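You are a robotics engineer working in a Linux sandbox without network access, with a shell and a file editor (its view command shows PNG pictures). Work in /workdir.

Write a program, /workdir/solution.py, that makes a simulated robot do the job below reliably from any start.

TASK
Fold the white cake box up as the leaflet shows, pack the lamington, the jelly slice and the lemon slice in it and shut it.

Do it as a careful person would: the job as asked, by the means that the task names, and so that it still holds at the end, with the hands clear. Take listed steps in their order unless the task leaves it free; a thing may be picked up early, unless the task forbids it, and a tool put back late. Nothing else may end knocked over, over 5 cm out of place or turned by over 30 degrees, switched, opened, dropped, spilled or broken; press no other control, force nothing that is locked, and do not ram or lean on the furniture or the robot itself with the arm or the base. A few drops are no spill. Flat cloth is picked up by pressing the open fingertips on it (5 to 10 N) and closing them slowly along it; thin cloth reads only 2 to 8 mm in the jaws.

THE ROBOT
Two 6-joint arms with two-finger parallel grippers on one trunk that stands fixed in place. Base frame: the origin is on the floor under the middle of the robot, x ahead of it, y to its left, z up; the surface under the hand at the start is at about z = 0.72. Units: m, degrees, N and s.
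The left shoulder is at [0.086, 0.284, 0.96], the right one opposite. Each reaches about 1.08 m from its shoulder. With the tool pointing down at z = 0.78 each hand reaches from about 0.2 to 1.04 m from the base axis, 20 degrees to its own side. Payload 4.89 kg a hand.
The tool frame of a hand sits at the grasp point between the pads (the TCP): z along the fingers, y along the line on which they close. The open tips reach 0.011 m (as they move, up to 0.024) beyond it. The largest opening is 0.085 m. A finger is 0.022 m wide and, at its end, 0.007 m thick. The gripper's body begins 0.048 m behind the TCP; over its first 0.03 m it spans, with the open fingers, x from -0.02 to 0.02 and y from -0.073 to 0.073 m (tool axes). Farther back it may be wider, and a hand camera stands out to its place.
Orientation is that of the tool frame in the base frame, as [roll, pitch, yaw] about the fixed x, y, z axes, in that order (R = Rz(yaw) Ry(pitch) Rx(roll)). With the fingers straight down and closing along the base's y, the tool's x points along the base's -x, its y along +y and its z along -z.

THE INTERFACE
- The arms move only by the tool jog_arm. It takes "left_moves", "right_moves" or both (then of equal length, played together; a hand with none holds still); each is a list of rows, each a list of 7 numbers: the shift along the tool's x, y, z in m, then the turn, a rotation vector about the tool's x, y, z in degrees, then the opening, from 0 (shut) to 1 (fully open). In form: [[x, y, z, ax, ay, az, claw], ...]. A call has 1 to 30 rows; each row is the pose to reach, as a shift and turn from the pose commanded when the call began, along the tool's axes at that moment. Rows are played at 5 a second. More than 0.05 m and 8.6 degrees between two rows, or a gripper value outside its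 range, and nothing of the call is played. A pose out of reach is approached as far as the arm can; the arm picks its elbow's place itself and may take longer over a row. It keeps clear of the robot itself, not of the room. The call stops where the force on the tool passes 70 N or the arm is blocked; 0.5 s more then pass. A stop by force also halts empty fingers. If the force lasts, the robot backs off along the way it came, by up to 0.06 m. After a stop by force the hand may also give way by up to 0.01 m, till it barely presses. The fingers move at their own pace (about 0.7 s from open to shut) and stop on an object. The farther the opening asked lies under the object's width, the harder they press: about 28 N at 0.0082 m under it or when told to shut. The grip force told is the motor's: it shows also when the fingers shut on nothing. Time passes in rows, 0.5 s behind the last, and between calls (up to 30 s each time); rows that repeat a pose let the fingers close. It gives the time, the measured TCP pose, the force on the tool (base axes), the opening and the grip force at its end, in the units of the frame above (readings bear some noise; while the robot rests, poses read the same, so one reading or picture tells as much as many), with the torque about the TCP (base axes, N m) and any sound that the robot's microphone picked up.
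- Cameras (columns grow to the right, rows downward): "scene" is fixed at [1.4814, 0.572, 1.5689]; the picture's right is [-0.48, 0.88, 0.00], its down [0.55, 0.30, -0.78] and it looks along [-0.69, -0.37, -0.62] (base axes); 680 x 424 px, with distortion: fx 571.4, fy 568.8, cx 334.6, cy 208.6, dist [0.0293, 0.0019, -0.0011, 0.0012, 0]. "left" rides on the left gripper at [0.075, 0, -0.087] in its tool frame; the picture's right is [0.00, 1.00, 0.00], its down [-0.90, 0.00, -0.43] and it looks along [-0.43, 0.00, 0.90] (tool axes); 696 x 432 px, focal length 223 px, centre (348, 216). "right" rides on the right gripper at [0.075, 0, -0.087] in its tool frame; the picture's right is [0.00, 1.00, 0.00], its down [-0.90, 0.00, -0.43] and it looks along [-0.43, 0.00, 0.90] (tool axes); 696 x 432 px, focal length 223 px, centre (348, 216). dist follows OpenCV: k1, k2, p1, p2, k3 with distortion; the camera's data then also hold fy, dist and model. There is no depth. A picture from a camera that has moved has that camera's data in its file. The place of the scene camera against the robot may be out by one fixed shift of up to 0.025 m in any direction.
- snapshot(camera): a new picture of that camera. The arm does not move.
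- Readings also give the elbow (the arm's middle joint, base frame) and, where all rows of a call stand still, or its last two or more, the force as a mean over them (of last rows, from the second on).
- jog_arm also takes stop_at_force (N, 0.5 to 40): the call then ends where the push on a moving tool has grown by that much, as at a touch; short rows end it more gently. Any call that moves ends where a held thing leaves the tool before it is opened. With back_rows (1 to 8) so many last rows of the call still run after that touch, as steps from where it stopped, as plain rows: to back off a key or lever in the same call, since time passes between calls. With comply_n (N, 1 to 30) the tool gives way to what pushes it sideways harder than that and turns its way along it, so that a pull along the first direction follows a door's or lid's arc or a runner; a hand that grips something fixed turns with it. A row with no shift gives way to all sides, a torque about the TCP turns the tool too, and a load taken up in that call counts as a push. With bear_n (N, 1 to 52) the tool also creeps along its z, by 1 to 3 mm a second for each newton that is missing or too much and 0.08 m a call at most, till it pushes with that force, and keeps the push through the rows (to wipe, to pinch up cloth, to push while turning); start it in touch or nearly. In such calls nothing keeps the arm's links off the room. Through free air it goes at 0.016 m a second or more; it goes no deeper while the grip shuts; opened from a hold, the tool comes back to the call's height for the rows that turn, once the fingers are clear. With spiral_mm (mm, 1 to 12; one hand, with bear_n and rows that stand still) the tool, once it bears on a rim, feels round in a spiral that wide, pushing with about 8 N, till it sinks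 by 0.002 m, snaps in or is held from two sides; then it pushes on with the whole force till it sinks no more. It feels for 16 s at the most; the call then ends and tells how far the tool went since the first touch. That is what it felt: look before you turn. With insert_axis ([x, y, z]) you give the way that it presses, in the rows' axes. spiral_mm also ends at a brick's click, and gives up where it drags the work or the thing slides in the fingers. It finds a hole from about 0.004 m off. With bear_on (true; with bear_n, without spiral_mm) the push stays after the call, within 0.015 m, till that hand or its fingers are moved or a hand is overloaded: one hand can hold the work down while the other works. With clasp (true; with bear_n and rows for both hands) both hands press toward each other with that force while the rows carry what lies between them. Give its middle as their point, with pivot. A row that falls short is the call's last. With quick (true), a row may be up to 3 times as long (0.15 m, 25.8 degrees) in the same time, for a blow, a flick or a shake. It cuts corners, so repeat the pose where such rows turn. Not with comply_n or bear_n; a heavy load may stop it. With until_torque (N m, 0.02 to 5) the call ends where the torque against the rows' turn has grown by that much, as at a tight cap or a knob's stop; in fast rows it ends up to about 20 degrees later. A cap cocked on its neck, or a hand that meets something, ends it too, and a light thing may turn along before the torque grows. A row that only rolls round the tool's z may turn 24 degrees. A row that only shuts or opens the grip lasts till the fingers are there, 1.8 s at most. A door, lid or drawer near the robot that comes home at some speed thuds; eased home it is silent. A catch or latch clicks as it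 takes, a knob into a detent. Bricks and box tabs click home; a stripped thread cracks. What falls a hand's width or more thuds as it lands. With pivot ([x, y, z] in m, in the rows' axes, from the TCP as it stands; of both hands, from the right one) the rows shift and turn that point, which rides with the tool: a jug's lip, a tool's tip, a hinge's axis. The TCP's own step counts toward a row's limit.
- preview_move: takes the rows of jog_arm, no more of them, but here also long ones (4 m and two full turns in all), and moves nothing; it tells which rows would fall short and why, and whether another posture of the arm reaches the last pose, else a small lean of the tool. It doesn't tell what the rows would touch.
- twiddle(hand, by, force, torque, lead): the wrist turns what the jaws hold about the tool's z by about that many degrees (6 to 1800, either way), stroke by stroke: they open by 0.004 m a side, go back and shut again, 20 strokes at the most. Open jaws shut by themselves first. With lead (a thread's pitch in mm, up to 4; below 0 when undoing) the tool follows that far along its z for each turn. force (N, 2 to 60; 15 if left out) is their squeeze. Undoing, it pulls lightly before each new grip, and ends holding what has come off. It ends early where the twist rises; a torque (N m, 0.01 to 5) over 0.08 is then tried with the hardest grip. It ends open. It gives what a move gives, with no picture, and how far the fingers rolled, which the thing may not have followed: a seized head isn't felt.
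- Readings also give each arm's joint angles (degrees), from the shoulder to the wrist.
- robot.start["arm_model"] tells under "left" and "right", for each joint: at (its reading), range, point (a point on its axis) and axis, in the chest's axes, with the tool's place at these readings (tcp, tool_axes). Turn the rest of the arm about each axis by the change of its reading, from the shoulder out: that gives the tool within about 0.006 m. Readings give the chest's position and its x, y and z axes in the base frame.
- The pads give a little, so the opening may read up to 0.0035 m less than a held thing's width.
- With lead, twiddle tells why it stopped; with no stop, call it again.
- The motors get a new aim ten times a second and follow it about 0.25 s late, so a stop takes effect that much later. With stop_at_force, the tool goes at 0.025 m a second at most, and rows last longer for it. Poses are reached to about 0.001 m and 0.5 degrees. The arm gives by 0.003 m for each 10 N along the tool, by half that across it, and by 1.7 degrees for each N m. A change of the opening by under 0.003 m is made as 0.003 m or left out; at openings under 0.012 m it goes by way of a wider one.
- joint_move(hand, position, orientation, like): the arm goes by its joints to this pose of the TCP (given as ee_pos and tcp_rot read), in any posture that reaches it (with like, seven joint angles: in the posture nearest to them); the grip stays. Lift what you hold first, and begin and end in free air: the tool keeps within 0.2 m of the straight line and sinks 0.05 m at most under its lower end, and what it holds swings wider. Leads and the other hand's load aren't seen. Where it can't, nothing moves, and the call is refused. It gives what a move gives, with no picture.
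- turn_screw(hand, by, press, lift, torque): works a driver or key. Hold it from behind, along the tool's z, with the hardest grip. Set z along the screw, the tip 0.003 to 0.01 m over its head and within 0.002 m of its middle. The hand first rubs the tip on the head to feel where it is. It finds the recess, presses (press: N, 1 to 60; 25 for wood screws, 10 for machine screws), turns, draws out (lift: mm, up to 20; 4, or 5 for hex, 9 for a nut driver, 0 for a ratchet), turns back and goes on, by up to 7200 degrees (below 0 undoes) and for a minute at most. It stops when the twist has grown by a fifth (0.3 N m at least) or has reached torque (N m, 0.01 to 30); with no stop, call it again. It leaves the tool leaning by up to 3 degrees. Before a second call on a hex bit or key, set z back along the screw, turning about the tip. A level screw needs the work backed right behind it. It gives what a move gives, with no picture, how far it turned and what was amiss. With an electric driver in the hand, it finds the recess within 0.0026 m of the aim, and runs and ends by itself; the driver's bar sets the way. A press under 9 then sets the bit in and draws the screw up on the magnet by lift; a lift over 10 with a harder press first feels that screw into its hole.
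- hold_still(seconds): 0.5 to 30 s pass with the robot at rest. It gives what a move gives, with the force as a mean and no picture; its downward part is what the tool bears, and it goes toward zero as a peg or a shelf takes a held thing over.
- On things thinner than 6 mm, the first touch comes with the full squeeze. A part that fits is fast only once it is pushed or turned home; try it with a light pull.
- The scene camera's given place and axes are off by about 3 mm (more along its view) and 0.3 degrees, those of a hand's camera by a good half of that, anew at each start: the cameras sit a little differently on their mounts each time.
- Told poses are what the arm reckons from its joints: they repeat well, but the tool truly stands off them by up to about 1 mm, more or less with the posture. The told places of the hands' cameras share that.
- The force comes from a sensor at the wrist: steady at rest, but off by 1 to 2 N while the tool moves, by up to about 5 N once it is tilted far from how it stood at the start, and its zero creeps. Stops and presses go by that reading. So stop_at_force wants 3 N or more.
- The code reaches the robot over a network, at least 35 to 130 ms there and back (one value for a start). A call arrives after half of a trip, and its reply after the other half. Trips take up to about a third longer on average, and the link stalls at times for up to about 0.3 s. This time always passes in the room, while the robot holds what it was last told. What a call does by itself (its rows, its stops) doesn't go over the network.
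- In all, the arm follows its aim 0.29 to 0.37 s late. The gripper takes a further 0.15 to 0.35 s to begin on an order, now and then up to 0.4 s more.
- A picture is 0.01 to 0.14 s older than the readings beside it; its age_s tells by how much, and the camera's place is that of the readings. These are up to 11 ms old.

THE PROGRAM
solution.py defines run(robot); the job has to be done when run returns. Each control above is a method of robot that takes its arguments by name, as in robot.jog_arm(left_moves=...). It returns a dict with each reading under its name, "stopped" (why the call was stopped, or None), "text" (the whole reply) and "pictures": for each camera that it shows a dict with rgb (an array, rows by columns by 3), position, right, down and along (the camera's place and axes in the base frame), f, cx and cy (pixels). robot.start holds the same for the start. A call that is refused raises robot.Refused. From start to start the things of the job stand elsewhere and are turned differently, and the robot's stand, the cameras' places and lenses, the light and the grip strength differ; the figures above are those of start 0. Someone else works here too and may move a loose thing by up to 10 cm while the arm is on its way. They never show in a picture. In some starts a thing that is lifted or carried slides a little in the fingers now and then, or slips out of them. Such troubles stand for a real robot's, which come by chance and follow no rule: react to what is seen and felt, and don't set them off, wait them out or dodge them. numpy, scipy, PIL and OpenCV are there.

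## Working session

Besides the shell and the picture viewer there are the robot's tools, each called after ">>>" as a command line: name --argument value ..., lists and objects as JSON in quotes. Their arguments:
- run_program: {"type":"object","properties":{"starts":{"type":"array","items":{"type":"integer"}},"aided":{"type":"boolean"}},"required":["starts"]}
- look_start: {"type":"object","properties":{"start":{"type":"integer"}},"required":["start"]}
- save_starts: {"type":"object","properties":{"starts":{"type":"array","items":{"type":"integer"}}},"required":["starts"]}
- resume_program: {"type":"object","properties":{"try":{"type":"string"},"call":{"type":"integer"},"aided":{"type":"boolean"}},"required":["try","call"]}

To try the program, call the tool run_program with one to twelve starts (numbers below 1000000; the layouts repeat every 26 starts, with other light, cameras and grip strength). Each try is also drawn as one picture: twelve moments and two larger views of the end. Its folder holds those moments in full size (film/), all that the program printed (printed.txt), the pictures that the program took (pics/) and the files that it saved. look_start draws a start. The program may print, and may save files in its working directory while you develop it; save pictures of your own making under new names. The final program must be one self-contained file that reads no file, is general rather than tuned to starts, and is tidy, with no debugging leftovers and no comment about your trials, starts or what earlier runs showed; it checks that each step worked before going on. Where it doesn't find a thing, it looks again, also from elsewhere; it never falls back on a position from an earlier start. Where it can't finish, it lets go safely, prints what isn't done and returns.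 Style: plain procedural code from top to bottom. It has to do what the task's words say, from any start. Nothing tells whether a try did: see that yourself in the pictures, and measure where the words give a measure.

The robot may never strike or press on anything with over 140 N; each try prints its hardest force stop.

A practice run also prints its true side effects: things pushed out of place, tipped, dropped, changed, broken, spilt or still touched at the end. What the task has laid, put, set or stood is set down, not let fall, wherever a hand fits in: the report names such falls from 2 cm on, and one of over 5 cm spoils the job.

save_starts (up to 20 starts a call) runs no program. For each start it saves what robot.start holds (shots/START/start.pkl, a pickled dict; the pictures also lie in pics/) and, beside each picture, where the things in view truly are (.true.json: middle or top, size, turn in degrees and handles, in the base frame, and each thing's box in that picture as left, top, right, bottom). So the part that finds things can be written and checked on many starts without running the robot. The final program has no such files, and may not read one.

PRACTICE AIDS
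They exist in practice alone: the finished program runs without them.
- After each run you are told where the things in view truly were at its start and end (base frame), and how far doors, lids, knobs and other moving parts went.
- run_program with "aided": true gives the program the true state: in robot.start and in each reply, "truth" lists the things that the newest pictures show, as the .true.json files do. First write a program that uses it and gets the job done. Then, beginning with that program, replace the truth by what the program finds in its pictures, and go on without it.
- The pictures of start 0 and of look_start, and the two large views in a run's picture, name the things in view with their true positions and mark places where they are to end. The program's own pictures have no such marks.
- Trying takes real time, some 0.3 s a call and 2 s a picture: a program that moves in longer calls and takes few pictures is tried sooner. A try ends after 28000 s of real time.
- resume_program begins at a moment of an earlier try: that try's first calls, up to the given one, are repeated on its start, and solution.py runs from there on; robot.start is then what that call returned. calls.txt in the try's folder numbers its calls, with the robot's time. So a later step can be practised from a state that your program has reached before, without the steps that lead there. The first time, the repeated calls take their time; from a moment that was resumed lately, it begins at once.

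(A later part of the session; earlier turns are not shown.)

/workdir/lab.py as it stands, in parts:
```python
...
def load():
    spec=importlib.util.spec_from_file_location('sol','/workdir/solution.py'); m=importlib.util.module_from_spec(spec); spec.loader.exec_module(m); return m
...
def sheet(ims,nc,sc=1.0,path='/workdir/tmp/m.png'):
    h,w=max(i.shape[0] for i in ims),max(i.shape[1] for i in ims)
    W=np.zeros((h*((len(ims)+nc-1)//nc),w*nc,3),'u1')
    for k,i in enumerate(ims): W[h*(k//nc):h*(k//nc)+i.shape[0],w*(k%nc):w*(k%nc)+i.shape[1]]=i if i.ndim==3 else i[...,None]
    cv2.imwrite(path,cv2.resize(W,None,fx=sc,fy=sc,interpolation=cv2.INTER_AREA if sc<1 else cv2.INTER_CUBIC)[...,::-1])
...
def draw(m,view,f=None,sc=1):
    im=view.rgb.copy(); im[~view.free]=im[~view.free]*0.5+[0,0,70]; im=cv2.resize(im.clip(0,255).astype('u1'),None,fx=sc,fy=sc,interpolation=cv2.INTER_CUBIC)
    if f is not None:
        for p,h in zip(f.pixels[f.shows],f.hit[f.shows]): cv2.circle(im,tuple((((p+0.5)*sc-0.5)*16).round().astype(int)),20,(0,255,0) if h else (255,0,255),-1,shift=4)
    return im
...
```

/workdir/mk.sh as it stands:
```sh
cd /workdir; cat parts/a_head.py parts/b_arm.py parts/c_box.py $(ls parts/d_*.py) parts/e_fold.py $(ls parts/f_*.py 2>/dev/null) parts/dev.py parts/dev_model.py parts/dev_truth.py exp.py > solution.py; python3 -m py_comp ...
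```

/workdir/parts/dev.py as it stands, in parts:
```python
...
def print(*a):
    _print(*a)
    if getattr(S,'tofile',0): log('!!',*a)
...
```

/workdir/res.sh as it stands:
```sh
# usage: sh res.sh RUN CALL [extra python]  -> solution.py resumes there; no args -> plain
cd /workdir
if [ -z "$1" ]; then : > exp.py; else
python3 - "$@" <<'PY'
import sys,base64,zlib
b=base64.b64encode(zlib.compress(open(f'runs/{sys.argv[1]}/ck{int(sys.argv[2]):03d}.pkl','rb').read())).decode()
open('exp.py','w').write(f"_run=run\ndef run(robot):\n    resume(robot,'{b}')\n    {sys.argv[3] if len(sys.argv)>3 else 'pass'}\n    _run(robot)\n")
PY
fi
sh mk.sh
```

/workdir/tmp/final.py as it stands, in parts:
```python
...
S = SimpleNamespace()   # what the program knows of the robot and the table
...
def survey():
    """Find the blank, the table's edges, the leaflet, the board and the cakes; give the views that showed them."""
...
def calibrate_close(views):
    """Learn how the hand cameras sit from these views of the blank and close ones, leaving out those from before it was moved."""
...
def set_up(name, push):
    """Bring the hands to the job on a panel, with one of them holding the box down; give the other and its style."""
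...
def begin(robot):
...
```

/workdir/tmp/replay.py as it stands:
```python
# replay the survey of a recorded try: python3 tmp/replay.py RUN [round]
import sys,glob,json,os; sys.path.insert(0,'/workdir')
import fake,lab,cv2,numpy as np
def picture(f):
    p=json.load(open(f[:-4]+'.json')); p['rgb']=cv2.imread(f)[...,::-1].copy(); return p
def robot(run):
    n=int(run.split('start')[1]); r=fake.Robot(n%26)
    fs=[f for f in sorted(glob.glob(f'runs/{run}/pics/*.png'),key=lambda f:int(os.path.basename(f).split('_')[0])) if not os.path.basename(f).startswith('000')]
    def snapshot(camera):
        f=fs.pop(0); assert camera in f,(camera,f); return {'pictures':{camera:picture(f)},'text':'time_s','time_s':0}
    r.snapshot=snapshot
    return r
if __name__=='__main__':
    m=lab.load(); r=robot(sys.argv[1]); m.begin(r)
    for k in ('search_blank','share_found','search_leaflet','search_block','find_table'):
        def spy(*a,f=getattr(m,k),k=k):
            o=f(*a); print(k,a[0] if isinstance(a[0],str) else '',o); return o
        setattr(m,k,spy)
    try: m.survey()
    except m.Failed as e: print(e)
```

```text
truly, at the end (base frame, m): white cake box inside top [0.553, 0.0, 0.723], turned -14.0 degrees; cake box leaflet middle [0.624, -0.248, 0.853], turned 180.0 degrees; white cake box wall top middle [0.533, -0.083, 0.774], turned to 92.4 degrees (shut 90.0, open 0.0); white cake box front wall middle [0.532, -0.086, 0.748], turned to 89.5 degrees (shut 90.0, open 0.0); white cake box inner wall middle [0.534, -0.08, 0.748], turned to 88.1 degrees (shut 90.0, open 0.0); white cake box back wall middle [0.574, 0.083, 0.748], turned to 87.7 degrees (shut 90.0, open 0.0); white cake box lid flap middle [0.535, -0.075, 0.749], turned to 85.0 degrees (shut 90.0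, open 0.0); white cake box lid middle [0.554, 0.005, 0.773], turned to 93.5 degrees (shut 90.0, open 0.0); white cake box left lid wing middle [0.48, 0.02, 0.752], turned to 92.5 degrees (shut 90.0, open 0.0); white cake box left side middle [0.473, 0.018, 0.748], turned to 89.5 degrees (shut 90.0, open 0.0); white cake box right lid wing middle [0.628, -0.016, 0.752], turned to 92.6 degrees (shut 90.0, open 0.0); white cake box right side middle [0.632, -0.021, 0.748], turned to 89.5 degrees (shut 90.0, open 0.0); dusting cloth middle [0.822, -0.512, 0.773], its own corners [[0.719, -0.405, 0.774], [0.713, -0.609, 0.773], [0.919, -0.616, 0.773], [0.925, -0.411, 0.774]], 100% lying open
truly, parts that move: white cake box left side turns from 90 (shut) to 0 (open) degrees: -0 at the start, -0 to 145.4 on the way, 89.5 at the end; white cake box left back ear turns from 90 (shut) to 0 (open) degrees: 0 at the start, -25.3 to 154.5 on the way, 89.5 at the end; white cake box left front ear turns from 90 (shut) to 0 (open) degrees: -0 at the start, -25.3 to 155.6 on the way, 89.6 at the end; white cake box left lid wing turns from 90 (shut) to 0 (open) degrees: 0 at the start, 0 to 159.4 on the way, 92.5 at the end; white cake box right back ear turns from 90 (shut) to 0 (open) degrees: 0 at the start, -25.5 to 156.8 on the way, 89.5 at the end; white cake box back wall turns from 90 (shut) to 0 (open) degrees: -0 at the start, -0.1 to 89.3 on the way, 87.7 at the end; white cake box right side turns from 90 (shut) to 0 (open) degrees: -0 at the start, -0 to 145.5 on the way, 89.5 at the end; white cake box front wall turns from 90 (shut) to 0 (open) degrees: -0 at the start, -0 to 90.5 on the way, 89.5 at the end
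The box is folded, packed and shut.

start 119: the program ran to its end; ended at 944 s after 396 calls; force stops 0; side effects: none; picture: runs/051_start119/film.png
truly, at the start (base frame, m): white cake box middle [0.834, -0.195, 0.721], turned 155.0 degrees; lamington middle [0.736, 0.073, 0.743], turned -52.0 degrees; white cake box inside top [0.833, -0.197, 0.723], turned 155.0 degrees; jelly slice middle [0.798, 0.115, 0.742], turned -59.0 degrees; lemon slice middle [0.86, 0.157, 0.742], turned -54.0 degrees; white cake box right back ear middle [0.688, -0.251, 0.721], turned to 0.0 degrees (shut 90.0, open 0.0); white cake box back wall middle [0.785, -0.298, 0.721], turned to -0.0 degrees (shut 90.0, open 0.0); white cake box right lid wing middle [0.65, -0.357, 0.721], turned to 0.0 degrees (shut 90.0, open 0.0); white cake box lid middle [0.739, -0.395, 0.721], turned to 0.0 degrees (shut 90.0, open 0.0); white cake box right side middle [0.736, -0.149, 0.721], turned to -0.0 degrees (shut 90.0, open 0.0); white cake box left back ear middle [0.884, -0.343, 0.721], turned to 0.0 degrees (shut 90.0, open 0.0); white cake box left lid wing middle [0.826, -0.44, 0.721], turned to 0.0 degrees (shut 90.0, open 0.0); white cake box left side middle [0.932, -0.241, 0.721], turned to -0.0 degrees (shut 90.0, open 0.0); white cake box lid flap middle [0.695, -0.489, 0.721], turned to 0.0 degrees (shut 90.0, open 0.0); white cake box right front ear middle [0.784, -0.047, 0.721], turned to -0.0 degrees (shut 90.0, open 0.0); white cake box front wall middle [0.882, -0.093, 0.721], turned to -0.0 degrees (shut 90.0, open 0.0)
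truly, at the end (base frame, m): white cake box middle [0.581, -0.16, 0.721], turned -176.0 degrees; lamington middle [0.585, -0.195, 0.736], turned -176.0 degrees; white cake box inside top [0.581, -0.162, 0.723], turned -176.0 degrees; jelly slice middle [0.611, -0.126, 0.735], turned -85.0 degrees; lemon slice middle [0.549, -0.132, 0.735], turned -85.0 degrees; white cake box right back ear middle [0.536, -0.247, 0.748], turned to 89.5 degrees (shut 90.0, open 0.0); white cake box back wall middle [0.588, -0.247, 0.748], turned to 87.7 degrees (shut 90.0, open 0.0); white cake box lid middle [0.582, -0.167, 0.772], turned to 93.9 degrees (shut 90.0, open 0.0); white cake box left back ear middle [0.64, -0.239, 0.748], turned to 89.5 degrees (shut 90.0, open 0.0); white cake box right lid wing middle [0.506, -0.17, 0.751], turned to 92.3 degrees (shut 90.0, open 0.0); white cake box right side middle [0.5, -0.166, 0.748], turned to 89.8 degrees (shut 90.0, open 0.0); white cake box left lid wing middle [0.657, -0.158, 0.751], turned to 92.7 degrees (shut 90.0, open 0.0); white cake box left side middle [0.663, -0.154, 0.748], turned to 89.6 degrees (shut 90.0, open 0.0); white cake box wall top middle [0.575, -0.077, 0.774], turned to 92.6 degrees (shut 90.0, open 0.0); white cake box lid flap middle [0.575, -0.084, 0.748], turned to 84.5 degrees (shut 90.0, open 0.0); white cake box inner wall middle [0.575, -0.08, 0.748], turned to 87.8 degrees (shut 90.0, open 0.0)
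truly, parts that move: white cake box right back ear turns from 90 (shut) to 0 (open) degrees: 0 at the start, -23.7 to 159.1 on the way, 89.5 at the end; white cake box back wall turns from 90 (shut) to 0 (open) degrees: -0 at the start, -0.3 to 87.7 on the way, 87.7 at the end; white cake box right lid wing turns from 90 (shut) to 0 (open) degrees: 0 at the start, 0 to 159.2 on the way, 92.3 at the end; white cake box lid turns from 90 (shut) to 0 (open) degrees: 0 at the start, -0.3 to 93.9 on the way, 93.9 at the end; white cake box right side turns from 90 (shut) to 0 (open) degrees: -0 at the start, -0 to 144.8 on the way, 89.8 at the end; white cake box left back ear turns from 90 (shut) to 0 (open) degrees: 0 at the start, -26.6 to 159 on the way, 89.5 at the end; white cake box left lid wing turns from 90 (shut) to 0 (open) degrees: 0 at the start, 0 to 160 on the way, 92.7 at the end; white cake box left side turns from 90 (shut) to 0 (open) degrees: -0 at the start, -0 to 145.9 on the way, 89.6 at the end
The box is folded, packed and shut.

start 120: the program ran to its end; ended at 321 s after 122 calls; force stops 0; side effects: none; picture: runs/051_start120/film.png
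truly, at the start (base frame, m): white cake box middle [0.671, 0.044, 0.721], turned 60.0 degrees; lamington middle [0.856, 0.181, 0.743], turned -84.0 degrees; white cake box inside top [0.669, 0.044, 0.723], turned 60.0 degrees; jelly slice middle [0.93, 0.184, 0.742], turned -91.0 degrees; lemon slice middle [1.005, 0.186, 0.742], turned -86.0 degrees; cake box leaflet middle [0.631, -0.282, 0.853], turned 177.0 degrees; white cake box left side middle [0.616, -0.05, 0.721], turned to -0.0 degrees (shut 90.0, open 0.0); white cake box left front ear middle [0.713, -0.106, 0.721], turned to -0.0 degrees (shut 90.0, open 0.0); white cake box left back ear middle [0.519, 0.007, 0.721], turned to 0.0 degrees (shut 90.0, open 0.0); white cake box right lid wing middle [0.526, 0.241, 0.721], turned to 0.0 degrees (shut 90.0, open 0.0); white cake box right back ear middle [0.628, 0.194, 0.721], turned to 0.0 degrees (shut 90.0, open 0.0); white cake box front wall middle [0.769, -0.014, 0.721], turned to -0.0 degrees (shut 90.0, open 0.0); white cake box wall top middle [0.794, -0.029, 0.721], turned to -0.0 degrees (shut 90.0, open 0.0); white cake box back wall middle [0.573, 0.101, 0.721], turned to -0.0 degrees (shut 90.0, open 0.0); white cake box inner wall middle [0.82, -0.044, 0.721], turned to -0.0 degrees (shut 90.0, open 0.0); white cake box left lid wing middle [0.428, 0.073, 0.721], turned to 0.0 degrees (shut 90.0, open 0.0)
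truly, at the end (base frame, m): white cake box middle [0.671, 0.044, 0.721], turned 60.0 degrees; lamington middle [0.856, 0.181, 0.743], turned -84.0 degrees; white cake box inside top [0.669, 0.044, 0.723], turned 60.0 degrees; jelly slice middle [0.93, 0.184, 0.742], turned -91.0 degrees; lemon slice middle [1.005, 0.186, 0.742], turned -86.0 degrees; cake box leaflet middle [0.631, -0.282, 0.853], turned 177.0 degrees; white cake box right lid wing middle [0.526, 0.241, 0.721], turned to 0.0 degrees (shut 90.0, open 0.0); white cake box right back ear middle [0.628, 0.194, 0.721], turned to 0.0 degrees (shut 90.0, open 0.0); white cake box lid flap middle [0.391, 0.207, 0.721], turned to 0.0 degrees (shut 90.0, open 0.0); white cake box lid middle [0.48, 0.155, 0.721], turned to 0.0 degrees (shut 90.0, open 0.0); white cake box back wall middle [0.573, 0.101, 0.721], turned to -0.0 degrees (shut 90.0, open 0.0); white cake box left lid wing middle [0.428, 0.073, 0.721], turned to 0.0 degrees (shut 90.0, open 0.0); white cake box right side middle [0.725, 0.137, 0.721], turned to -0.0 degrees (shut 90.0, open 0.0); white cake box left front ear middle [0.713, -0.106, 0.721], turned to -0.0 degrees (shut 90.0, open 0.0); white cake box left side middle [0.616, -0.05, 0.721], turned to -0.0 degrees (shut 90.0, open 0.0)
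truly, parts that move: white cake box left side turns from 90 (shut) to 0 (open) degrees: -0 at the start, -0 to -0 on the way, -0 at the end; white cake box left front ear turns from 90 (shut) to 0 (open) degrees: -0 at the start, -0 to -0 on the way, -0 at the end; white cake box left back ear turns from 90 (shut) to 0 (open) degrees: 0 at the start, 0 to 0 on the way, 0 at the end; white cake box right lid wing turns from 90 (shut) to 0 (open) degrees: 0 at the start, 0 to 0 on the way, 0 at the end; white cake box right back ear turns from 90 (shut) to 0 (open) degrees: 0 at the start, 0 to 0 on the way, 0 at the end; white cake box front wall turns from 90 (shut) to 0 (open) degrees: -0 at the start, -0 to -0 on the way, -0 at the end; white cake box wall top turns from 90 (shut) to 0 (open) degrees: -0 at the start, -0 to -0 on the way, -0 at the end; white cake box back wall turns from 90 (shut) to 0 (open) degrees: -0 at the start, -0 to -0 on the way, -0 at the end
left side: the box could not be held down
left side: the box could not be held down
left side: the box could not be held down
left side: the box could not be held down
Stopped: left side did not come right. Not done: left side, right side, left front ear, right front ear, left back ear, right back ear, front wall, left wing, right wing, flap, back wall, cakes, lid.

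start 122: the program ran to its end; ended at 895 s after 378 calls; force stops 0; side effects: none; picture: runs/051_start122/film.png
truly, at the start (base frame, m): white cake box middle [0.866, -0.181, 0.721], turned 156.0 degrees; lamington middle [0.832, 0.238, 0.743], turned 167.0 degrees; white cake box inside top [0.866, -0.182, 0.723], turned 156.0 degrees; jelly slice middle [0.811, 0.167, 0.742], turned 160.0 degrees; lemon slice middle [0.789, 0.095, 0.742], turned 165.0 degrees; white cake box right lid wing middle [0.686, -0.346, 0.721], turned to 0.0 degrees (shut 90.0, open 0.0); white cake box right back ear middle [0.722, -0.239, 0.721], turned to 0.0 degrees (shut 90.0, open 0.0); white cake box lid middle [0.776, -0.383, 0.721], turned to 0.0 degrees (shut 90.0, open 0.0); white cake box back wall middle [0.82, -0.284, 0.721], turned to -0.0 degrees (shut 90.0, open 0.0); white cake box right side middle [0.768, -0.137, 0.721], turned to -0.0 degrees (shut 90.0, open 0.0); white cake box lid flap middle [0.734, -0.477, 0.721], turned to 0.0 degrees (shut 90.0, open 0.0); white cake box left lid wing middle [0.864, -0.426, 0.721], turned to 0.0 degrees (shut 90.0, open 0.0); white cake box left back ear middle [0.919, -0.327, 0.721], turned to 0.0 degrees (shut 90.0, open 0.0); white cake box right front ear middle [0.814, -0.034, 0.721], turned to -0.0 degrees (shut 90.0, open 0.0); small serving board middle [0.811, 0.167, 0.725], turned 163.0 degrees; white cake box left side middle [0.965, -0.225, 0.721], turned to -0.0 degrees (shut 90.0, open 0.0)
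truly, at the end (base frame, m): white cake box inside top [0.618, -0.204, 0.723], turned -157.0 degrees; white cake box right lid wing middle [0.548, -0.236, 0.754], turned to 92.1 degrees (shut 90.0, open 0.0); white cake box lid middle [0.62, -0.209, 0.774], turned to 92.6 degrees (shut 90.0, open 0.0); white cake box right side middle [0.542, -0.234, 0.748], turned to 89.4 degrees (shut 90.0, open 0.0); white cake box back wall middle [0.651, -0.284, 0.748], turned to 87.6 degrees (shut 90.0, open 0.0); white cake box wall top middle [0.585, -0.126, 0.775], turned to 85.7 degrees (shut 90.0, open 0.0); white cake box lid flap middle [0.588, -0.133, 0.752], turned to 85.9 degrees (shut 90.0, open 0.0); white cake box inner wall middle [0.586, -0.129, 0.749], turned to 94.8 degrees (shut 90.0, open 0.0); white cake box front wall middle [0.584, -0.123, 0.748], turned to 89.5 degrees (shut 90.0, open 0.0); white cake box left lid wing middle [0.689, -0.177, 0.754], turned to 92.1 degrees (shut 90.0, open 0.0); white cake box left side middle [0.693, -0.171, 0.748], turned to 89.4 degrees (shut 90.0, open 0.0)
truly, parts that move: white cake box right lid wing turns from 90 (shut) to 0 (open) degrees: 0 at the start, 0 to 158.7 on the way, 92.1 at the end; white cake box right back ear turns from 90 (shut) to 0 (open) degrees: 0 at the start, -23.4 to 156.7 on the way, 89.5 at the end; white cake box lid turns from 90 (shut) to 0 (open) degrees: 0 at the start, -0.3 to 92.6 on the way, 92.6 at the end; white cake box back wall turns from 90 (shut) to 0 (open) degrees: -0 at the start, -0.1 to 90.5 on the way, 87.6 at the end; white cake box right side turns from 90 (shut) to 0 (open) degrees: -0 at the start, -0 to 144.7 on the way, 89.4 at the end; white cake box lid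 flap turns from 90 (shut) to 0 (open) degrees: 0 at the start, 0 to 118.3 on the way, 85.9 at the end; white cake box left lid wing turns from 90 (shut) to 0 (open) degrees: 0 at the start, 0 to 158.8 on the way, 92.1 at the end; white cake box left back ear turns from 90 (shut) to 0 (open) degrees: 0 at the start, -24 to 159.1 on the way, 89.5 at the end
The box is folded, packed and shut.
```

```bash
cd /workdir
grep -n "could not be held down" -B42 -A32 parts/e_fold.py; sed -n 104,260p parts/b_arm.py
```

```text
67-                if score.max() > (best.score if best else -np.inf) and passable(worker, path, hold):
68-                    best = SimpleNamespace(score=score.max(), worker=worker, holder=other(worker),
69-                                           style=style, start=path[0], hold=hold)
70-                if best and best.score >= enough:
71-                    return best
72-    return best
73-
74-
75-def press(hand, pose, push):
76-    """Come down on the card at this pose and keep bearing on it; tell whether it was there."""
77-    if stroke(hand, [pose + [0, 0, 5, 0, 0, 0, 0]], stop_at_force=8):
78-        return False
79-    if not stroke(hand, [pose - [0, 0, 6, 0, 0, 0, 0]], step=2.0, stop_at_force=4):
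80-        return False
81-    down = tool_axes(S.pose[hand]).T @ -UP
82-    play({hand: [S.pose[hand]] * 4}, bear_n=push, bear_on=True, insert_axis=down.tolist())
83-    S.holding = hand
84-    return True
85-
86-
87-def let_go():
88-    """Lift the holding hand off the card."""
89-    if S.holding:
90-        hand, S.holding = S.holding, None
91-        stroke(hand, [S.pose[hand] + [0, 0, rise, 0, 0, 0, 0] for rise in (10, 16, 30)], step=8.0)
92-        S.pose[hand] = measured_pose(hand)
93-
94-
95-def set_up(name, push):
96-    """Bring the hands to the job on a panel, with one of them holding the box down; give the other and its style."""
97-    for _ in range(4):
98-        choice, planned = make_room(name), S.box
99-        note(name, "choice", round(choice.score), choice.worker, choice.style, "hold", to_box(choice.hold[:3]).round(), (choice.hold[3] - S.box[2]).round(), choice.hold[4:6].round())
100-        travel({choice.holder: raised(choice.hold, 105), choice.worker: raised(choice.start, S.over)})
101-        if not see_box(HANDS):
102-            find_box()
103-        elif apart(planned, S.box) < 10:
104-            hold = shifted(choice.hold, planned, S.box)
105-            stroke(choice.holder, [raised(hold, 105)])
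106-            if press(choice.holder, hold, push) and see_box([choice.worker]) and apart(planned, S.box) < 12:
107-                return choice.worker, choice.style
108-            let_go()
109:    raise Failed("the box could not be held down")
110-
111-
112-def finish(name, folds):
113-    """Lift both hands off the box and see how the panel stays."""
114-    let_go()
115-    set_folds(folds)
116-    glide([{hand: overhead(hand, S.pose[hand], S.over) for hand in HANDS}])
117-    find_box(name)
118-
119-
120-def dwell(seconds):
121-    S.last = S.robot.hold_still(seconds=seconds)
122-    trace()
123-
124-
125-# ---------------------------------------------------------------- raising a flat panel
126-
127-JAW = 85.0          # the widest opening
128-FINGER = 12.0       # thickness of a finger with the block behind its pad
129-
130-# Card springs back by about two fifths, so each crease is bent well past the angle that it is to keep.
131-# For each panel: its width, the angle to bend it to, the seconds to keep it there, and where to hold the blank.
132-FLAT = {"flap": (FLAP, 122, 3, [(0, -185, 0), (2, -200, 0), (1, -185, 25), (1, -185, -25), (3, -150, 0)])}
133-for sy in SIDE:
134-    FLAT[f"{SIDE[sy]} side"] = (WALL, 152, 5, [(0, 0, -sy * 45), (2, 0, -sy * 30), (3, 30, -sy * 45), (3, -30, -sy * 45)])
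135-    FLAT[f"{SIDE[sy]} wing"] = (WING, 161, 5, [(0, -225, -sy * 40), (2, -225, -sy * 25), (1, -195, -sy * 40), (1, -255, -sy * 40)])
136-
137-
138-def further(name):
139-    """How much further than usual to bend a panel that has sprung back too far."""
140-    fold = S.folds.get(name, 0)
141-    return min((STEPS[name].after[name] - fold) / 0.6, 7) if fold > 45 else 0
def mutual_clearance(one, two):
    """At each pose, the room between two arms; one of them may stand still."""
    distance = np.linalg.norm(one.centres[:, :, None] - two.centres[:, None], axis=3)
    return (distance - one.radii[:, None] - two.radii).min((1, 2))


def filled(path, step=25.0, turn=12.0):
    """The path with poses put in, so that no two lie farther apart than this."""
    path = np.array(path, float, ndmin=2)
    rows = [path[0]]
    for a, b in zip(path, path[1:]):
        count = int(np.ceil(max(np.linalg.norm(b[:3] - a[:3]) / step, np.linalg.norm(b[3:6] - a[3:6]) / turn, 1)))
        rows += [a + (b - a) * k / count for k in range(1, count + 1)]
    return np.array(rows)


# ---------------------------------------------------------------- moving

def measured_pose(hand):
    axes = Rotation.from_euler("xyz", S.last[hand + "_tcp_rot"], degrees=True).as_matrix()
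    hinge = np.cross(UP, -axes[:, 2])
    tilt = np.degrees(np.arctan2(np.linalg.norm(hinge), -axes[2, 2]))
    hinge /= max(np.linalg.norm(hinge), 1e-9)
    yaw = bearing(turn_about(hinge, -tilt) @ axes[:, 0])
    pose = [*(1000 * np.array(S.last[hand + "_ee_pos"])), yaw, hinge[1] * tilt, -hinge[0] * tilt, S.pose[hand][6]]
    return unwound(hand, pose)[0]


def fingertip(hand, part=(0, 0)):
    """Where the fingertips are, in the box frame."""
    pose = measured_pose(hand)
    return to_box(pose[:3] + tool_axes(pose) @ [part[0], part[1], tip_reach(pose[6])])


def gap_of(hand):
    return 1000 * S.last[hand + "_width"]


def force(hand):
    """The force on the tool, in the axes of the box."""
    return np.array(S.last[hand + "_force"]) @ turn_about(UP, S.box[2])


def play(rows, **options):
    """Play rows of poses, given for one hand or both; tell why the robot stopped, if it did, and note in which row."""
    count = max(len(poses) for poses in rows.values())
    rows = {hand: np.array([*poses, *[poses[-1]] * (count - len(poses))]) for hand, poses in rows.items()}
    for chunk in np.array_split(np.arange(count), int(np.ceil(count / 30))):
        moves = {}
        for hand, poses in rows.items():
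            axes = tool_axes(S.pose[hand])
            shifts = (poses[chunk, :3] - S.pose[hand][:3]) @ axes / 1000
            turns = Rotation.from_matrix(axes.T @ tool_axes(poses[chunk])).as_rotvec(degrees=True)
            moves[hand + "_moves"] = np.column_stack([shifts, turns, np.clip(poses[chunk, 6], 0, 1)]).tolist()
        try:
            S.last = S.robot.jog_arm(**moves, **options)
        except S.robot.Refused as refusal:
            raise Failed(f"a move was refused: {refusal}")
        trace()
        stopped = S.last["stopped"]
        row = re.search(r"row (\d+)", stopped or "")
        S.row = chunk[:int(row[1])][-1] if row else chunk[-1]
        for hand, poses in rows.items():
            S.pose[hand] = poses[S.row].copy()
            if stopped or "bear_n" in options:
                S.pose[hand] = measured_pose(hand)
        short = [hand for hand in rows if f"{hand} hand out of reach" in S.last["text"]]
        for hand in short:
            if np.linalg.norm(measured_pose(hand)[:3] - S.pose[hand][:3]) > 2:
                S.pose[hand], stopped = measured_pose(hand), stopped or "out of reach"
        if stopped:
            return stopped
    return None


def glide_rows(start, goal, speed):
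    """Rows from start to goal (for any number of hands) that speed up and slow down gently."""
    need = max(max(np.linalg.norm(goal[hand][:3] - start[hand][:3]) / speed,
                   np.linalg.norm(goal[hand][3:6] - start[hand][3:6]) / 8.0) for hand in goal)
    ramp = np.array([0.2, 0.5, 0.8])
    for count in itertools.count(2):
        pace = np.minimum(np.r_[ramp, np.ones(count)][:count], np.r_[ramp, np.ones(count)][:count][::-1])
        if pace.sum() >= need:
            break
    share = (np.cumsum(pace) / pace.sum())[:, None]
    return {hand: start[hand] * (1 - share) + goal[hand] * share for hand in goal}


def glide(legs, speed=42.0):
    """Move through free air, in straight legs; each leg gives the goal of one hand or both."""
    hands = [hand for hand in HANDS if any(hand in leg for leg in legs)]
    now = {hand: S.pose[hand] for hand in hands}
    calls = [{hand: [] for hand in hands}]
    for leg in legs:
        goal = {hand: unwound(hand, leg[hand])[0] if hand in leg else now[hand] for hand in hands}
        if all(np.abs(goal[hand] - now[hand]).max() < 0.01 for hand in hands):
            continue
        rows = glide_rows(now, goal, speed)
        if len(calls[-1][hands[0]]) + len(rows[hands[0]]) > 30:
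            calls.append({hand: [] for hand in hands})
        for hand in hands:
            calls[-1][hand] += list(rows[hand])
        now = goal
    for rows in calls:
        stopped = hands and rows[hands[0]] and play(rows)
        if stopped:
            raise (Loose if "left the tool" in stopped else Failed)("a hand was stopped on its way: " + stopped)


def stroke(hand, path, step=5.0, **options):
    """Follow a path of poses at an even, slow pace; card that turns between the fingers is no reason to stop."""
    rows = filled([S.pose[hand], *unwound(hand, path)], step, 7.0)[1:]
    for _ in range(8):
        stopped = play({hand: rows}, **options)
        if not stopped or "left the tool" not in stopped:
            break
        rows = filled([S.pose[hand], *rows[S.row:]], step, 7.0)[1:]
    if stopped and "stop_at_force" not in options:
        raise Failed("a hand was stopped at work: " + stopped)
    return stopped


def resync(hands=HANDS):
    """In free air: take over the measured pose where a push has left the commanded one unknown."""
    for hand in hands:
        pose = measured_pose(hand)
        if np.linalg.norm(pose[:3] - S.pose[hand][:3]) > 1.5 or np.linalg.norm(pose[3:6] - S.pose[hand][3:6]) > 0.8:
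            S.pose[hand] = pose


def arms_along(start, legs):
    """The spheres of both arms all along a route."""
    now, poses = dict(start), {hand: [] for hand in HANDS}
    for leg in legs:
        goal = {**now, **leg}
        count = 1 + max(len(filled([now[hand], goal[hand]])) for hand in HANDS)
        for hand in HANDS:
            poses[hand] += list(np.linspace(now[hand], goal[hand], count))
        now = goal
    return [arm_spheres(hand, np.array(poses[hand])) for hand in HANDS]


def route_dip(start, legs, margin=20.0):
    """How much tighter than the margin a route gets, apart from leaving a tight start or nearing a tight end."""
    arms, card = arms_along(start, legs), standing_card()
    room = np.minimum([mutual_clearance(*arms), *(path_clearance(arm) for arm in arms),
                       *(clearance(arm, card) + 10 for arm in arms)], margin)
    level = np.minimum(np.maximum.accumulate(room, 1), np.maximum.accumulate(room[:, ::-1], 1)[:, ::-1])
    return (level - room).max()


def parked(hand, height=330.0):
    """A pose high up on the hand's own side, out of the other's way."""
    side = np.sign(S.arm[hand].base[1])
    return unwound(hand, [520, side * 330, S.table + height, 180, 0, 0, S.pose[hand][6]])[0]
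```

```bash
cd /workdir && sed -n '38,122p' runs/051_start120/calls.txt | tr '\n' ';'; echo; grep -h "hold\|held" runs/04[3-8]*/log.txt | head -12; sed -n '/^def stroke/,$p' parts/b_arm.py | head -50
```

```text
38 92.9 s jog_arm;39 93.1 s snapshot;40 99.0 s jog_arm;41 99.2 s snapshot;42 99.3 s snapshot;43 106.1 s jog_arm;44 106.2 s snapshot;45 112.2 s jog_arm;46 112.4 s snapshot;47 112.8 s snapshot;48 119.6 s jog_arm;49 119.8 s snapshot;50 124.5 s jog_arm;51 128.2 s jog_arm;52 128.3 s snapshot;53 135.2 s jog_arm;54 135.3 s snapshot;55 135.5 s snapshot;56 142.3 s jog_arm;57 142.4 s snapshot;58 149.1 s jog_arm;59 149.2 s snapshot;60 149.4 s snapshot;61 156.4 s jog_arm;62 156.5 s snapshot;63 162.6 s jog_arm;64 162.7 s snapshot;65 162.8 s snapshot;66 170.5 s jog_arm;67 170.7 s snapshot;68 176.7 s jog_arm;69 176.9 s snapshot;70 177.0 s snapshot;71 184.0 s jog_arm;72 184.1 s snapshot;73 188.8 s jog_arm;74 192.6 s jog_arm;75 192.7 s snapshot;76 199.0 s jog_arm;77 199.1 s snapshot;78 199.3 s snapshot;79 206.2 s jog_arm;80 206.3 s snapshot;81 212.3 s jog_arm;82 212.4 s snapshot;83 212.6 s snapshot;84 219.5 s jog_arm;85 219.6 s snapshot;86 225.6 s jog_arm;87 225.8 s snapshot;88 225.9 s snapshot;89 233.4 s jog_arm;90 233.6 s snapshot;91 239.5 s jog_arm;92 239.7 s snapshot;93 239.8 s snapshot;94 246.6 s jog_arm;95 246.7 s snapshot;96 251.4 s jog_arm;97 255.1 s jog_arm;98 255.2 s snapshot;99 262.1 s jog_arm;100 262.3 s snapshot;101 262.4 s snapshot;102 269.3 s jog_arm;103 269.5 s snapshot;104 275.6 s jog_arm;105 275.7 s snapshot;106 275.8 s snapshot;107 282.8 s jog_arm;108 282.9 s snapshot;109 288.9 s jog_arm;110 289.1 s snapshot;111 289.2 s snapshot;112 296.1 s jog_arm;113 296.2 s snapshot;114 302.2 s jog_arm;115 302.3 s snapshot;116 302.5 s snapshot;117 309.4 s jog_arm;118 309.5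 s snapshot;119 314.2 s jog_arm;120 317.9 s jog_arm;121 318.0 s snapshot;122 321.3 s jog_arm;
65 left side choice 13 left (90, 20) hold [ 39. -45.  30.] 0.0 [21. -5.]
170 right side choice 8 right (90, 20) hold [ 0. 54. 30.] 90.0 [ 5. 21.]
230 left front ear choice 17 left (90, 12) hold [-30. -39.  30.] 270.0 [ -5. -21.]
272 right front ear choice 11 left (90, 4) hold [-63. -30.  30.] 180.0 [-31.   7.]
319 left back ear choice 17 left (90, 12) hold [ 50. -40.  29.] 0.0 [12. -3.]
366 right back ear choice 13 left (90, 12) hold [49. -9. 30.] 315.0 [ 17. -27.]
409 front wall choice 12 left 90 hold [-44.  -9.  30.] 225.0 [-27. -17.]
   >> ['stopped in row 22 (left hand): the held thing left the tool; the commanded pose is now the measured one']
503 left wing choice 14 left (90, 20) hold [-234.  -49.   30.] 225.0 [-27. -16.]
547 right wing choice 11 right (90, 20) hold [-186.   40.   30.] 180.0 [21. -5.]
599 flap choice 11 right (90, 12) hold [-176.  -16.   30.] 225.0 [27. 16.]
668 back wall choice 9 left -90 hold [ 30. -13.  30.] 270.0 [-31.   8.]
def stroke(hand, path, step=5.0, **options):
    """Follow a path of poses at an even, slow pace; card that turns between the fingers is no reason to stop."""
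    rows = filled([S.pose[hand], *unwound(hand, path)], step, 7.0)[1:]
    for _ in range(8):
        stopped = play({hand: rows}, **options)
        if not stopped or "left the tool" not in stopped:
            break
        rows = filled([S.pose[hand], *rows[S.row:]], step, 7.0)[1:]
    if stopped and "stop_at_force" not in options:
        raise Failed("a hand was stopped at work: " + stopped)
    return stopped


def resync(hands=HANDS):
    """In free air: take over the measured pose where a push has left the commanded one unknown."""
    for hand in hands:
        pose = measured_pose(hand)
        if np.linalg.norm(pose[:3] - S.pose[hand][:3]) > 1.5 or np.linalg.norm(pose[3:6] - S.pose[hand][3:6]) > 0.8:
            S.pose[hand] = pose


def arms_along(start, legs):
    """The spheres of both arms all along a route."""
    now, poses = dict(start), {hand: [] for hand in HANDS}
    for leg in legs:
        goal = {**now, **leg}
        count = 1 + max(len(filled([now[hand], goal[hand]])) for hand in HANDS)
        for hand in HANDS:
            poses[hand] += list(np.linspace(now[hand], goal[hand], count))
        now = goal
    return [arm_spheres(hand, np.array(poses[hand])) for hand in HANDS]


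def route_dip(start, legs, margin=20.0):
    """How much tighter than the margin a route gets, apart from leaving a tight start or nearing a tight end."""
    arms, card = arms_along(start, legs), standing_card()
    room = np.minimum([mutual_clearance(*arms), *(path_clearance(arm) for arm in arms),
                       *(clearance(arm, card) + 10 for arm in arms)], margin)
    level = np.minimum(np.maximum.accumulate(room, 1), np.maximum.accumulate(room[:, ::-1], 1)[:, ::-1])
    return (level - room).max()


def parked(hand, height=330.0):
    """A pose high up on the hand's own side, out of the other's way."""
    side = np.sign(S.arm[hand].base[1])
    return unwound(hand, [520, side * 330, S.table + height, 180, 0, 0, S.pose[hand][6]])[0]


def overhead(hand, pose, height):
    """The pose raised to this height, and drawn toward the shoulder where it would be out of reach up there."""
```

```bash
cd /workdir && python3 - <<'E'
import cv2,glob,lab,os
def pairs(run):
    fs=sorted(glob.glob(f'runs/{run}/pics/*.png')); return [os.path.basename(f)[:-4] for f in fs]
for r in ('051_start120','051_start112','051_start114'): print(r,' '.join(x.replace('_left','L').replace('_right','R').replace('_scene','S') for x in pairs(r)[12:]))
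E
```

```text
051_start120 021L 023L 026L 028R 031R 033R 036S 039L 040R 043L 046L 047R 050L 053L 054R 057L 060L 061R 064L 068L 071L 072R 074L 077L 078R 081L 083L 084R 087L 089L 090R 093L 096L 099L 100R 102L 105L 106R 108L 111L 112R 114L 117L 118R 120L 124L 126L 127R 130L 132L 133R 135L 138L 139R 141L 143L 144R 147L 150L
051_start112 021L 023L 026L 028R 031R 033R 036S 039L 040R 046L 067R 071L 072R 078R 097L 101L 102R 107R 118R 119S 122L 130L 132L 133R 138R 149L 154L 155R 160L 172R 174L 175R 181L 192L 198L 199R 204R 238R 242L 243R 249L 268L 270L 271R 277L 291R 294L 295R 297L 299L 300R 306L 318L 322L 323R 325R 327L 328R 330R 332L 333R 335R 337L 338R 340L 344L 347L 348R 350R 352L 353R 355L 358L 359R 362R 364L 365R 367R 370L 372L 373R 375L 378L 379R 382R 384L 385R 390L 403R 406L 423L 424R 431L 434L 435S 437L 453L 454R 462L 464L 480L 481R 488L 491L 498L 500L 501R 506L 519L
051_start114 021L 023L 026L 028R 031R 033R 036S 039L 040R 046L 064L 067L 068R 074R 094L 097L 105L 107L 108R 114L 124R 126L 127R 133L 142R 145L 146R 151L 162R 164L 165R 170R 181L 183L 184R 189R 225R 229L 230R 235L 249L 251L 252R 257R 271L 273L 274R 280L 283L 284R 289L 292L 293R 298L 302L 303R 308L 313L 315L 316R 321L 326L 327R 332L 346L 348L 355L 357L 358R 364L 377L 381L 398L 399R 406L 408L 409S 411R 427L 428R 434R 440R 458L 459R 466R 470L 471R 476L 489R
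```

```bash
cd /workdir && python3 - <<'E'
import cv2,lab
f=lambda r,k:cv2.imread(f'runs/051_start{r}/pics/{k}.png')[...,::-1]
lab.sheet([f(120,'039_left'),f(120,'040_right'),f(120,'043_left'),f(112,'322_left'),f(112,'323_right'),f(112,'325_right'),f(114,'283_left'),f(114,'284_right'),f(114,'289_left')],3,0.9)
E
```

```text
(no output)
```

View /workdir/tmp/m.png

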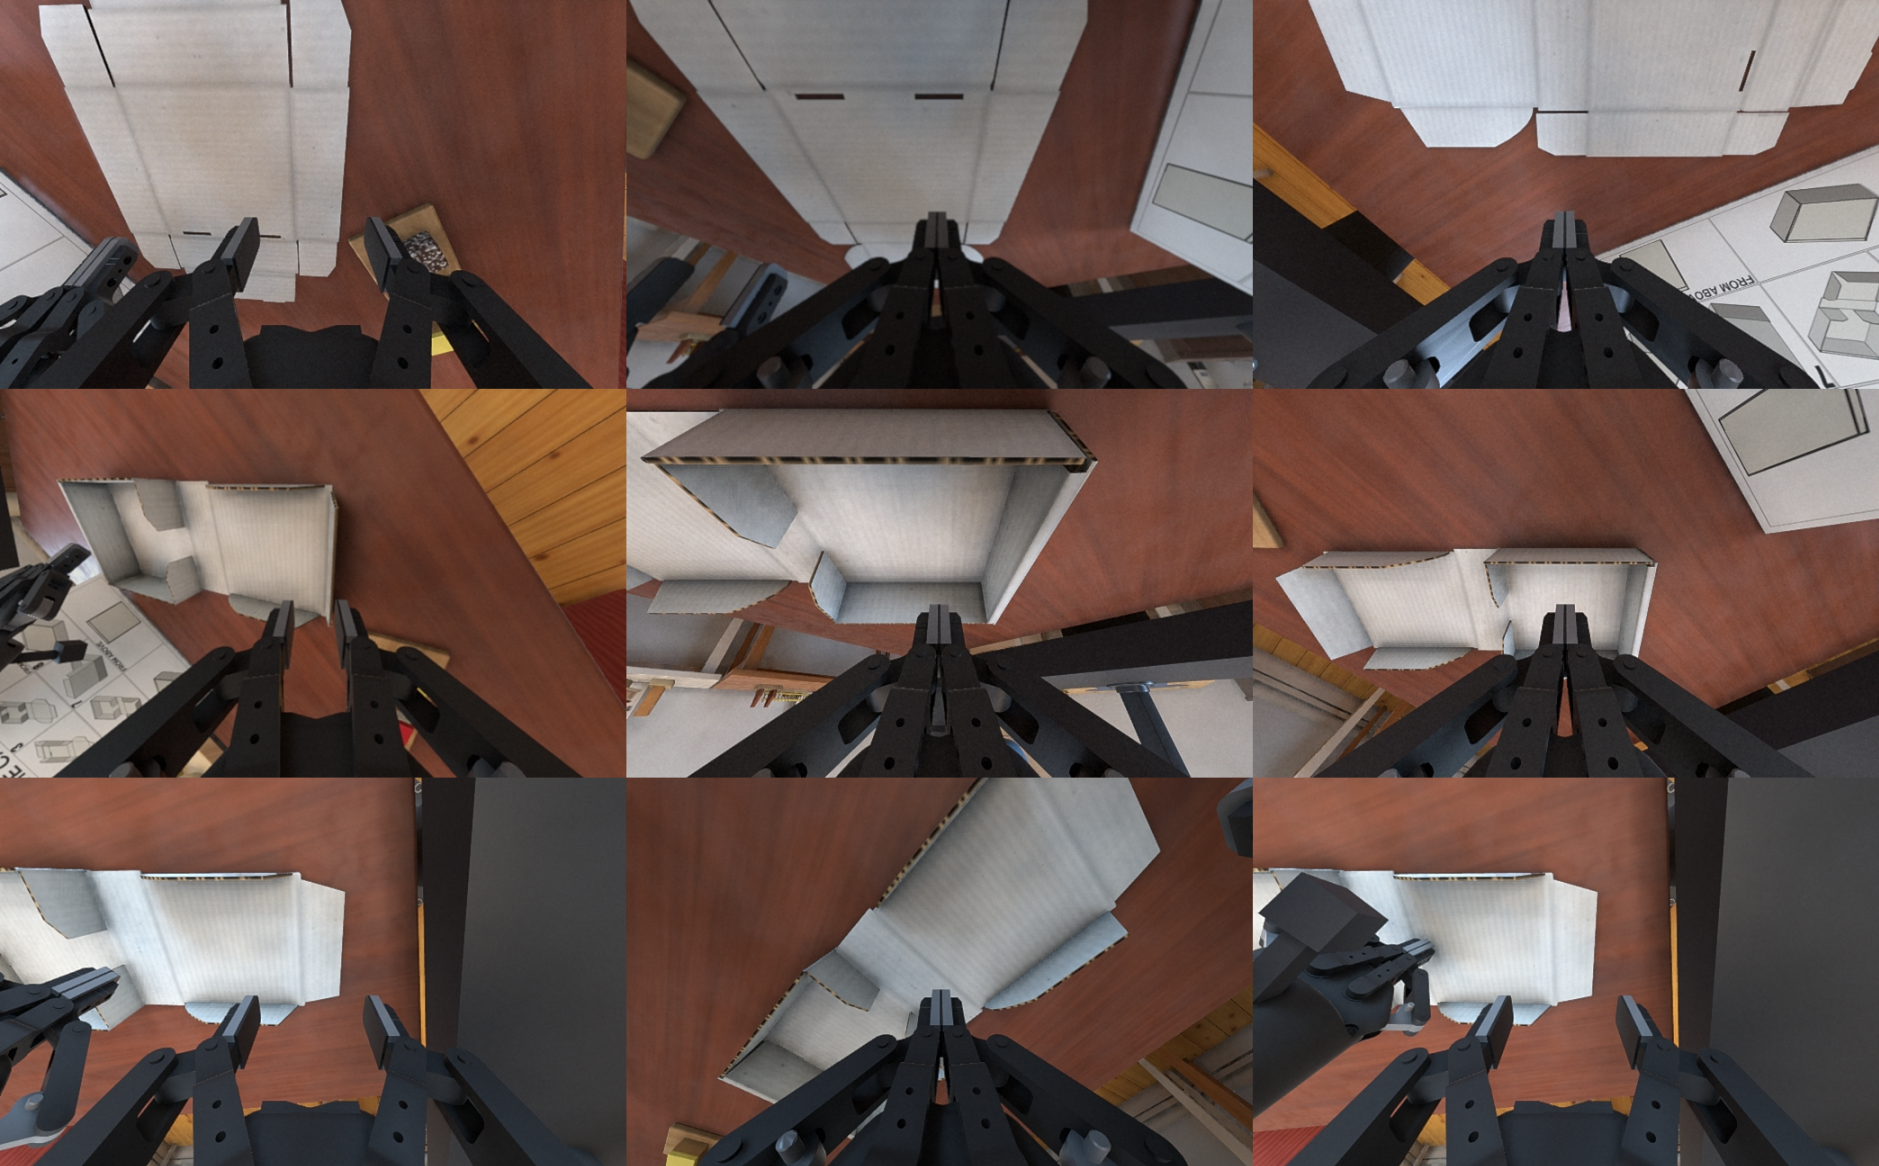

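```bash
cd /workdir && sh res.sh >/dev/null; cat > tmp/rp2.py <<'E'
import sys; sys.path.insert(0,'/workdir'); sys.path.insert(0,'/workdir/tmp')
import replay,lab,numpy as np,pickle
m=lab.load(); S=m.S; S.nock=1; r=replay.robot(sys.argv[1]); m.Spy=lambda r:r; S.kept=0; m.begin(r); m.trace=lambda *a:0
print(m.calibrate_close(m.survey()), S.box, {k:v.round(2).tolist() for k,v in S.mounts.items()})
fb=m.fit_box; ims=[]
def spy(views,searches):
    found=fb(views,searches); print('  fit',S.box,[(v.camera,int(f.shows.sum()),int(f.hit.sum()),np.nanmedian(np.abs(f.offsets)).round(1)) for v,f in zip(views,found)])
    ims.extend(lab.draw(m,v,f) for v,f in zip(views,found))
    if len(ims)>=5: lab.sheet(ims[:6],3,0.9); sys.exit()
    return found
m.fit_box=spy
m.set_up('left side',10)
E
OMP_NUM_THREADS=1 python3 tmp/rp2.py 051_start120; rm -f keep*.pkl log.txt
```

```text
19 survey 1.0 996 210 1.0 [np.float32(1.0), np.float32(1.0), np.float32(1.0)] [672.3  44.6 -30.3] [ 632.3 -282.5   87.2] [[230.0, 1410.0], [-400.0, 390.0]]
22   see#0 l   1.00/115
26   see#0 l   1.00/102
30   see#0 l   0.99/122
33   see#0 r   0.83/118
36   see#0 r   0.94/102
40   see#0 r   0.86/122
True [671.9  44.1 -30.4] {'left': [0.13, 0.83, 1.04, 0.09, 0.04, 0.13], 'right': [4.82, -1.95, -0.73, -0.36, -0.13, 0.08], 'scene': [7.8, 13.05, -4.28, 0.07, -0.17, 0.36]}
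44 left side choice 13 left (90, 20) hold [ 39. -45.  30.] 0.0 [ 19. -11.]
  fit [672.9  41.1 -31.9] [('left', 79, 42, np.float64(2.0)), ('right', 80, 41, np.float64(2.2))]
49   see#0 lr   0.52/159
  fit [668.6  43.4 -31.9] [('left', 71, 37, np.float64(2.2)), ('right', 82, 57, np.float64(2.1))]
49   see#0 lr  SEARCH 0.61/153
  fit [672.   43.  -30.4] [('left', 126, 126, np.float64(0.2))]
```

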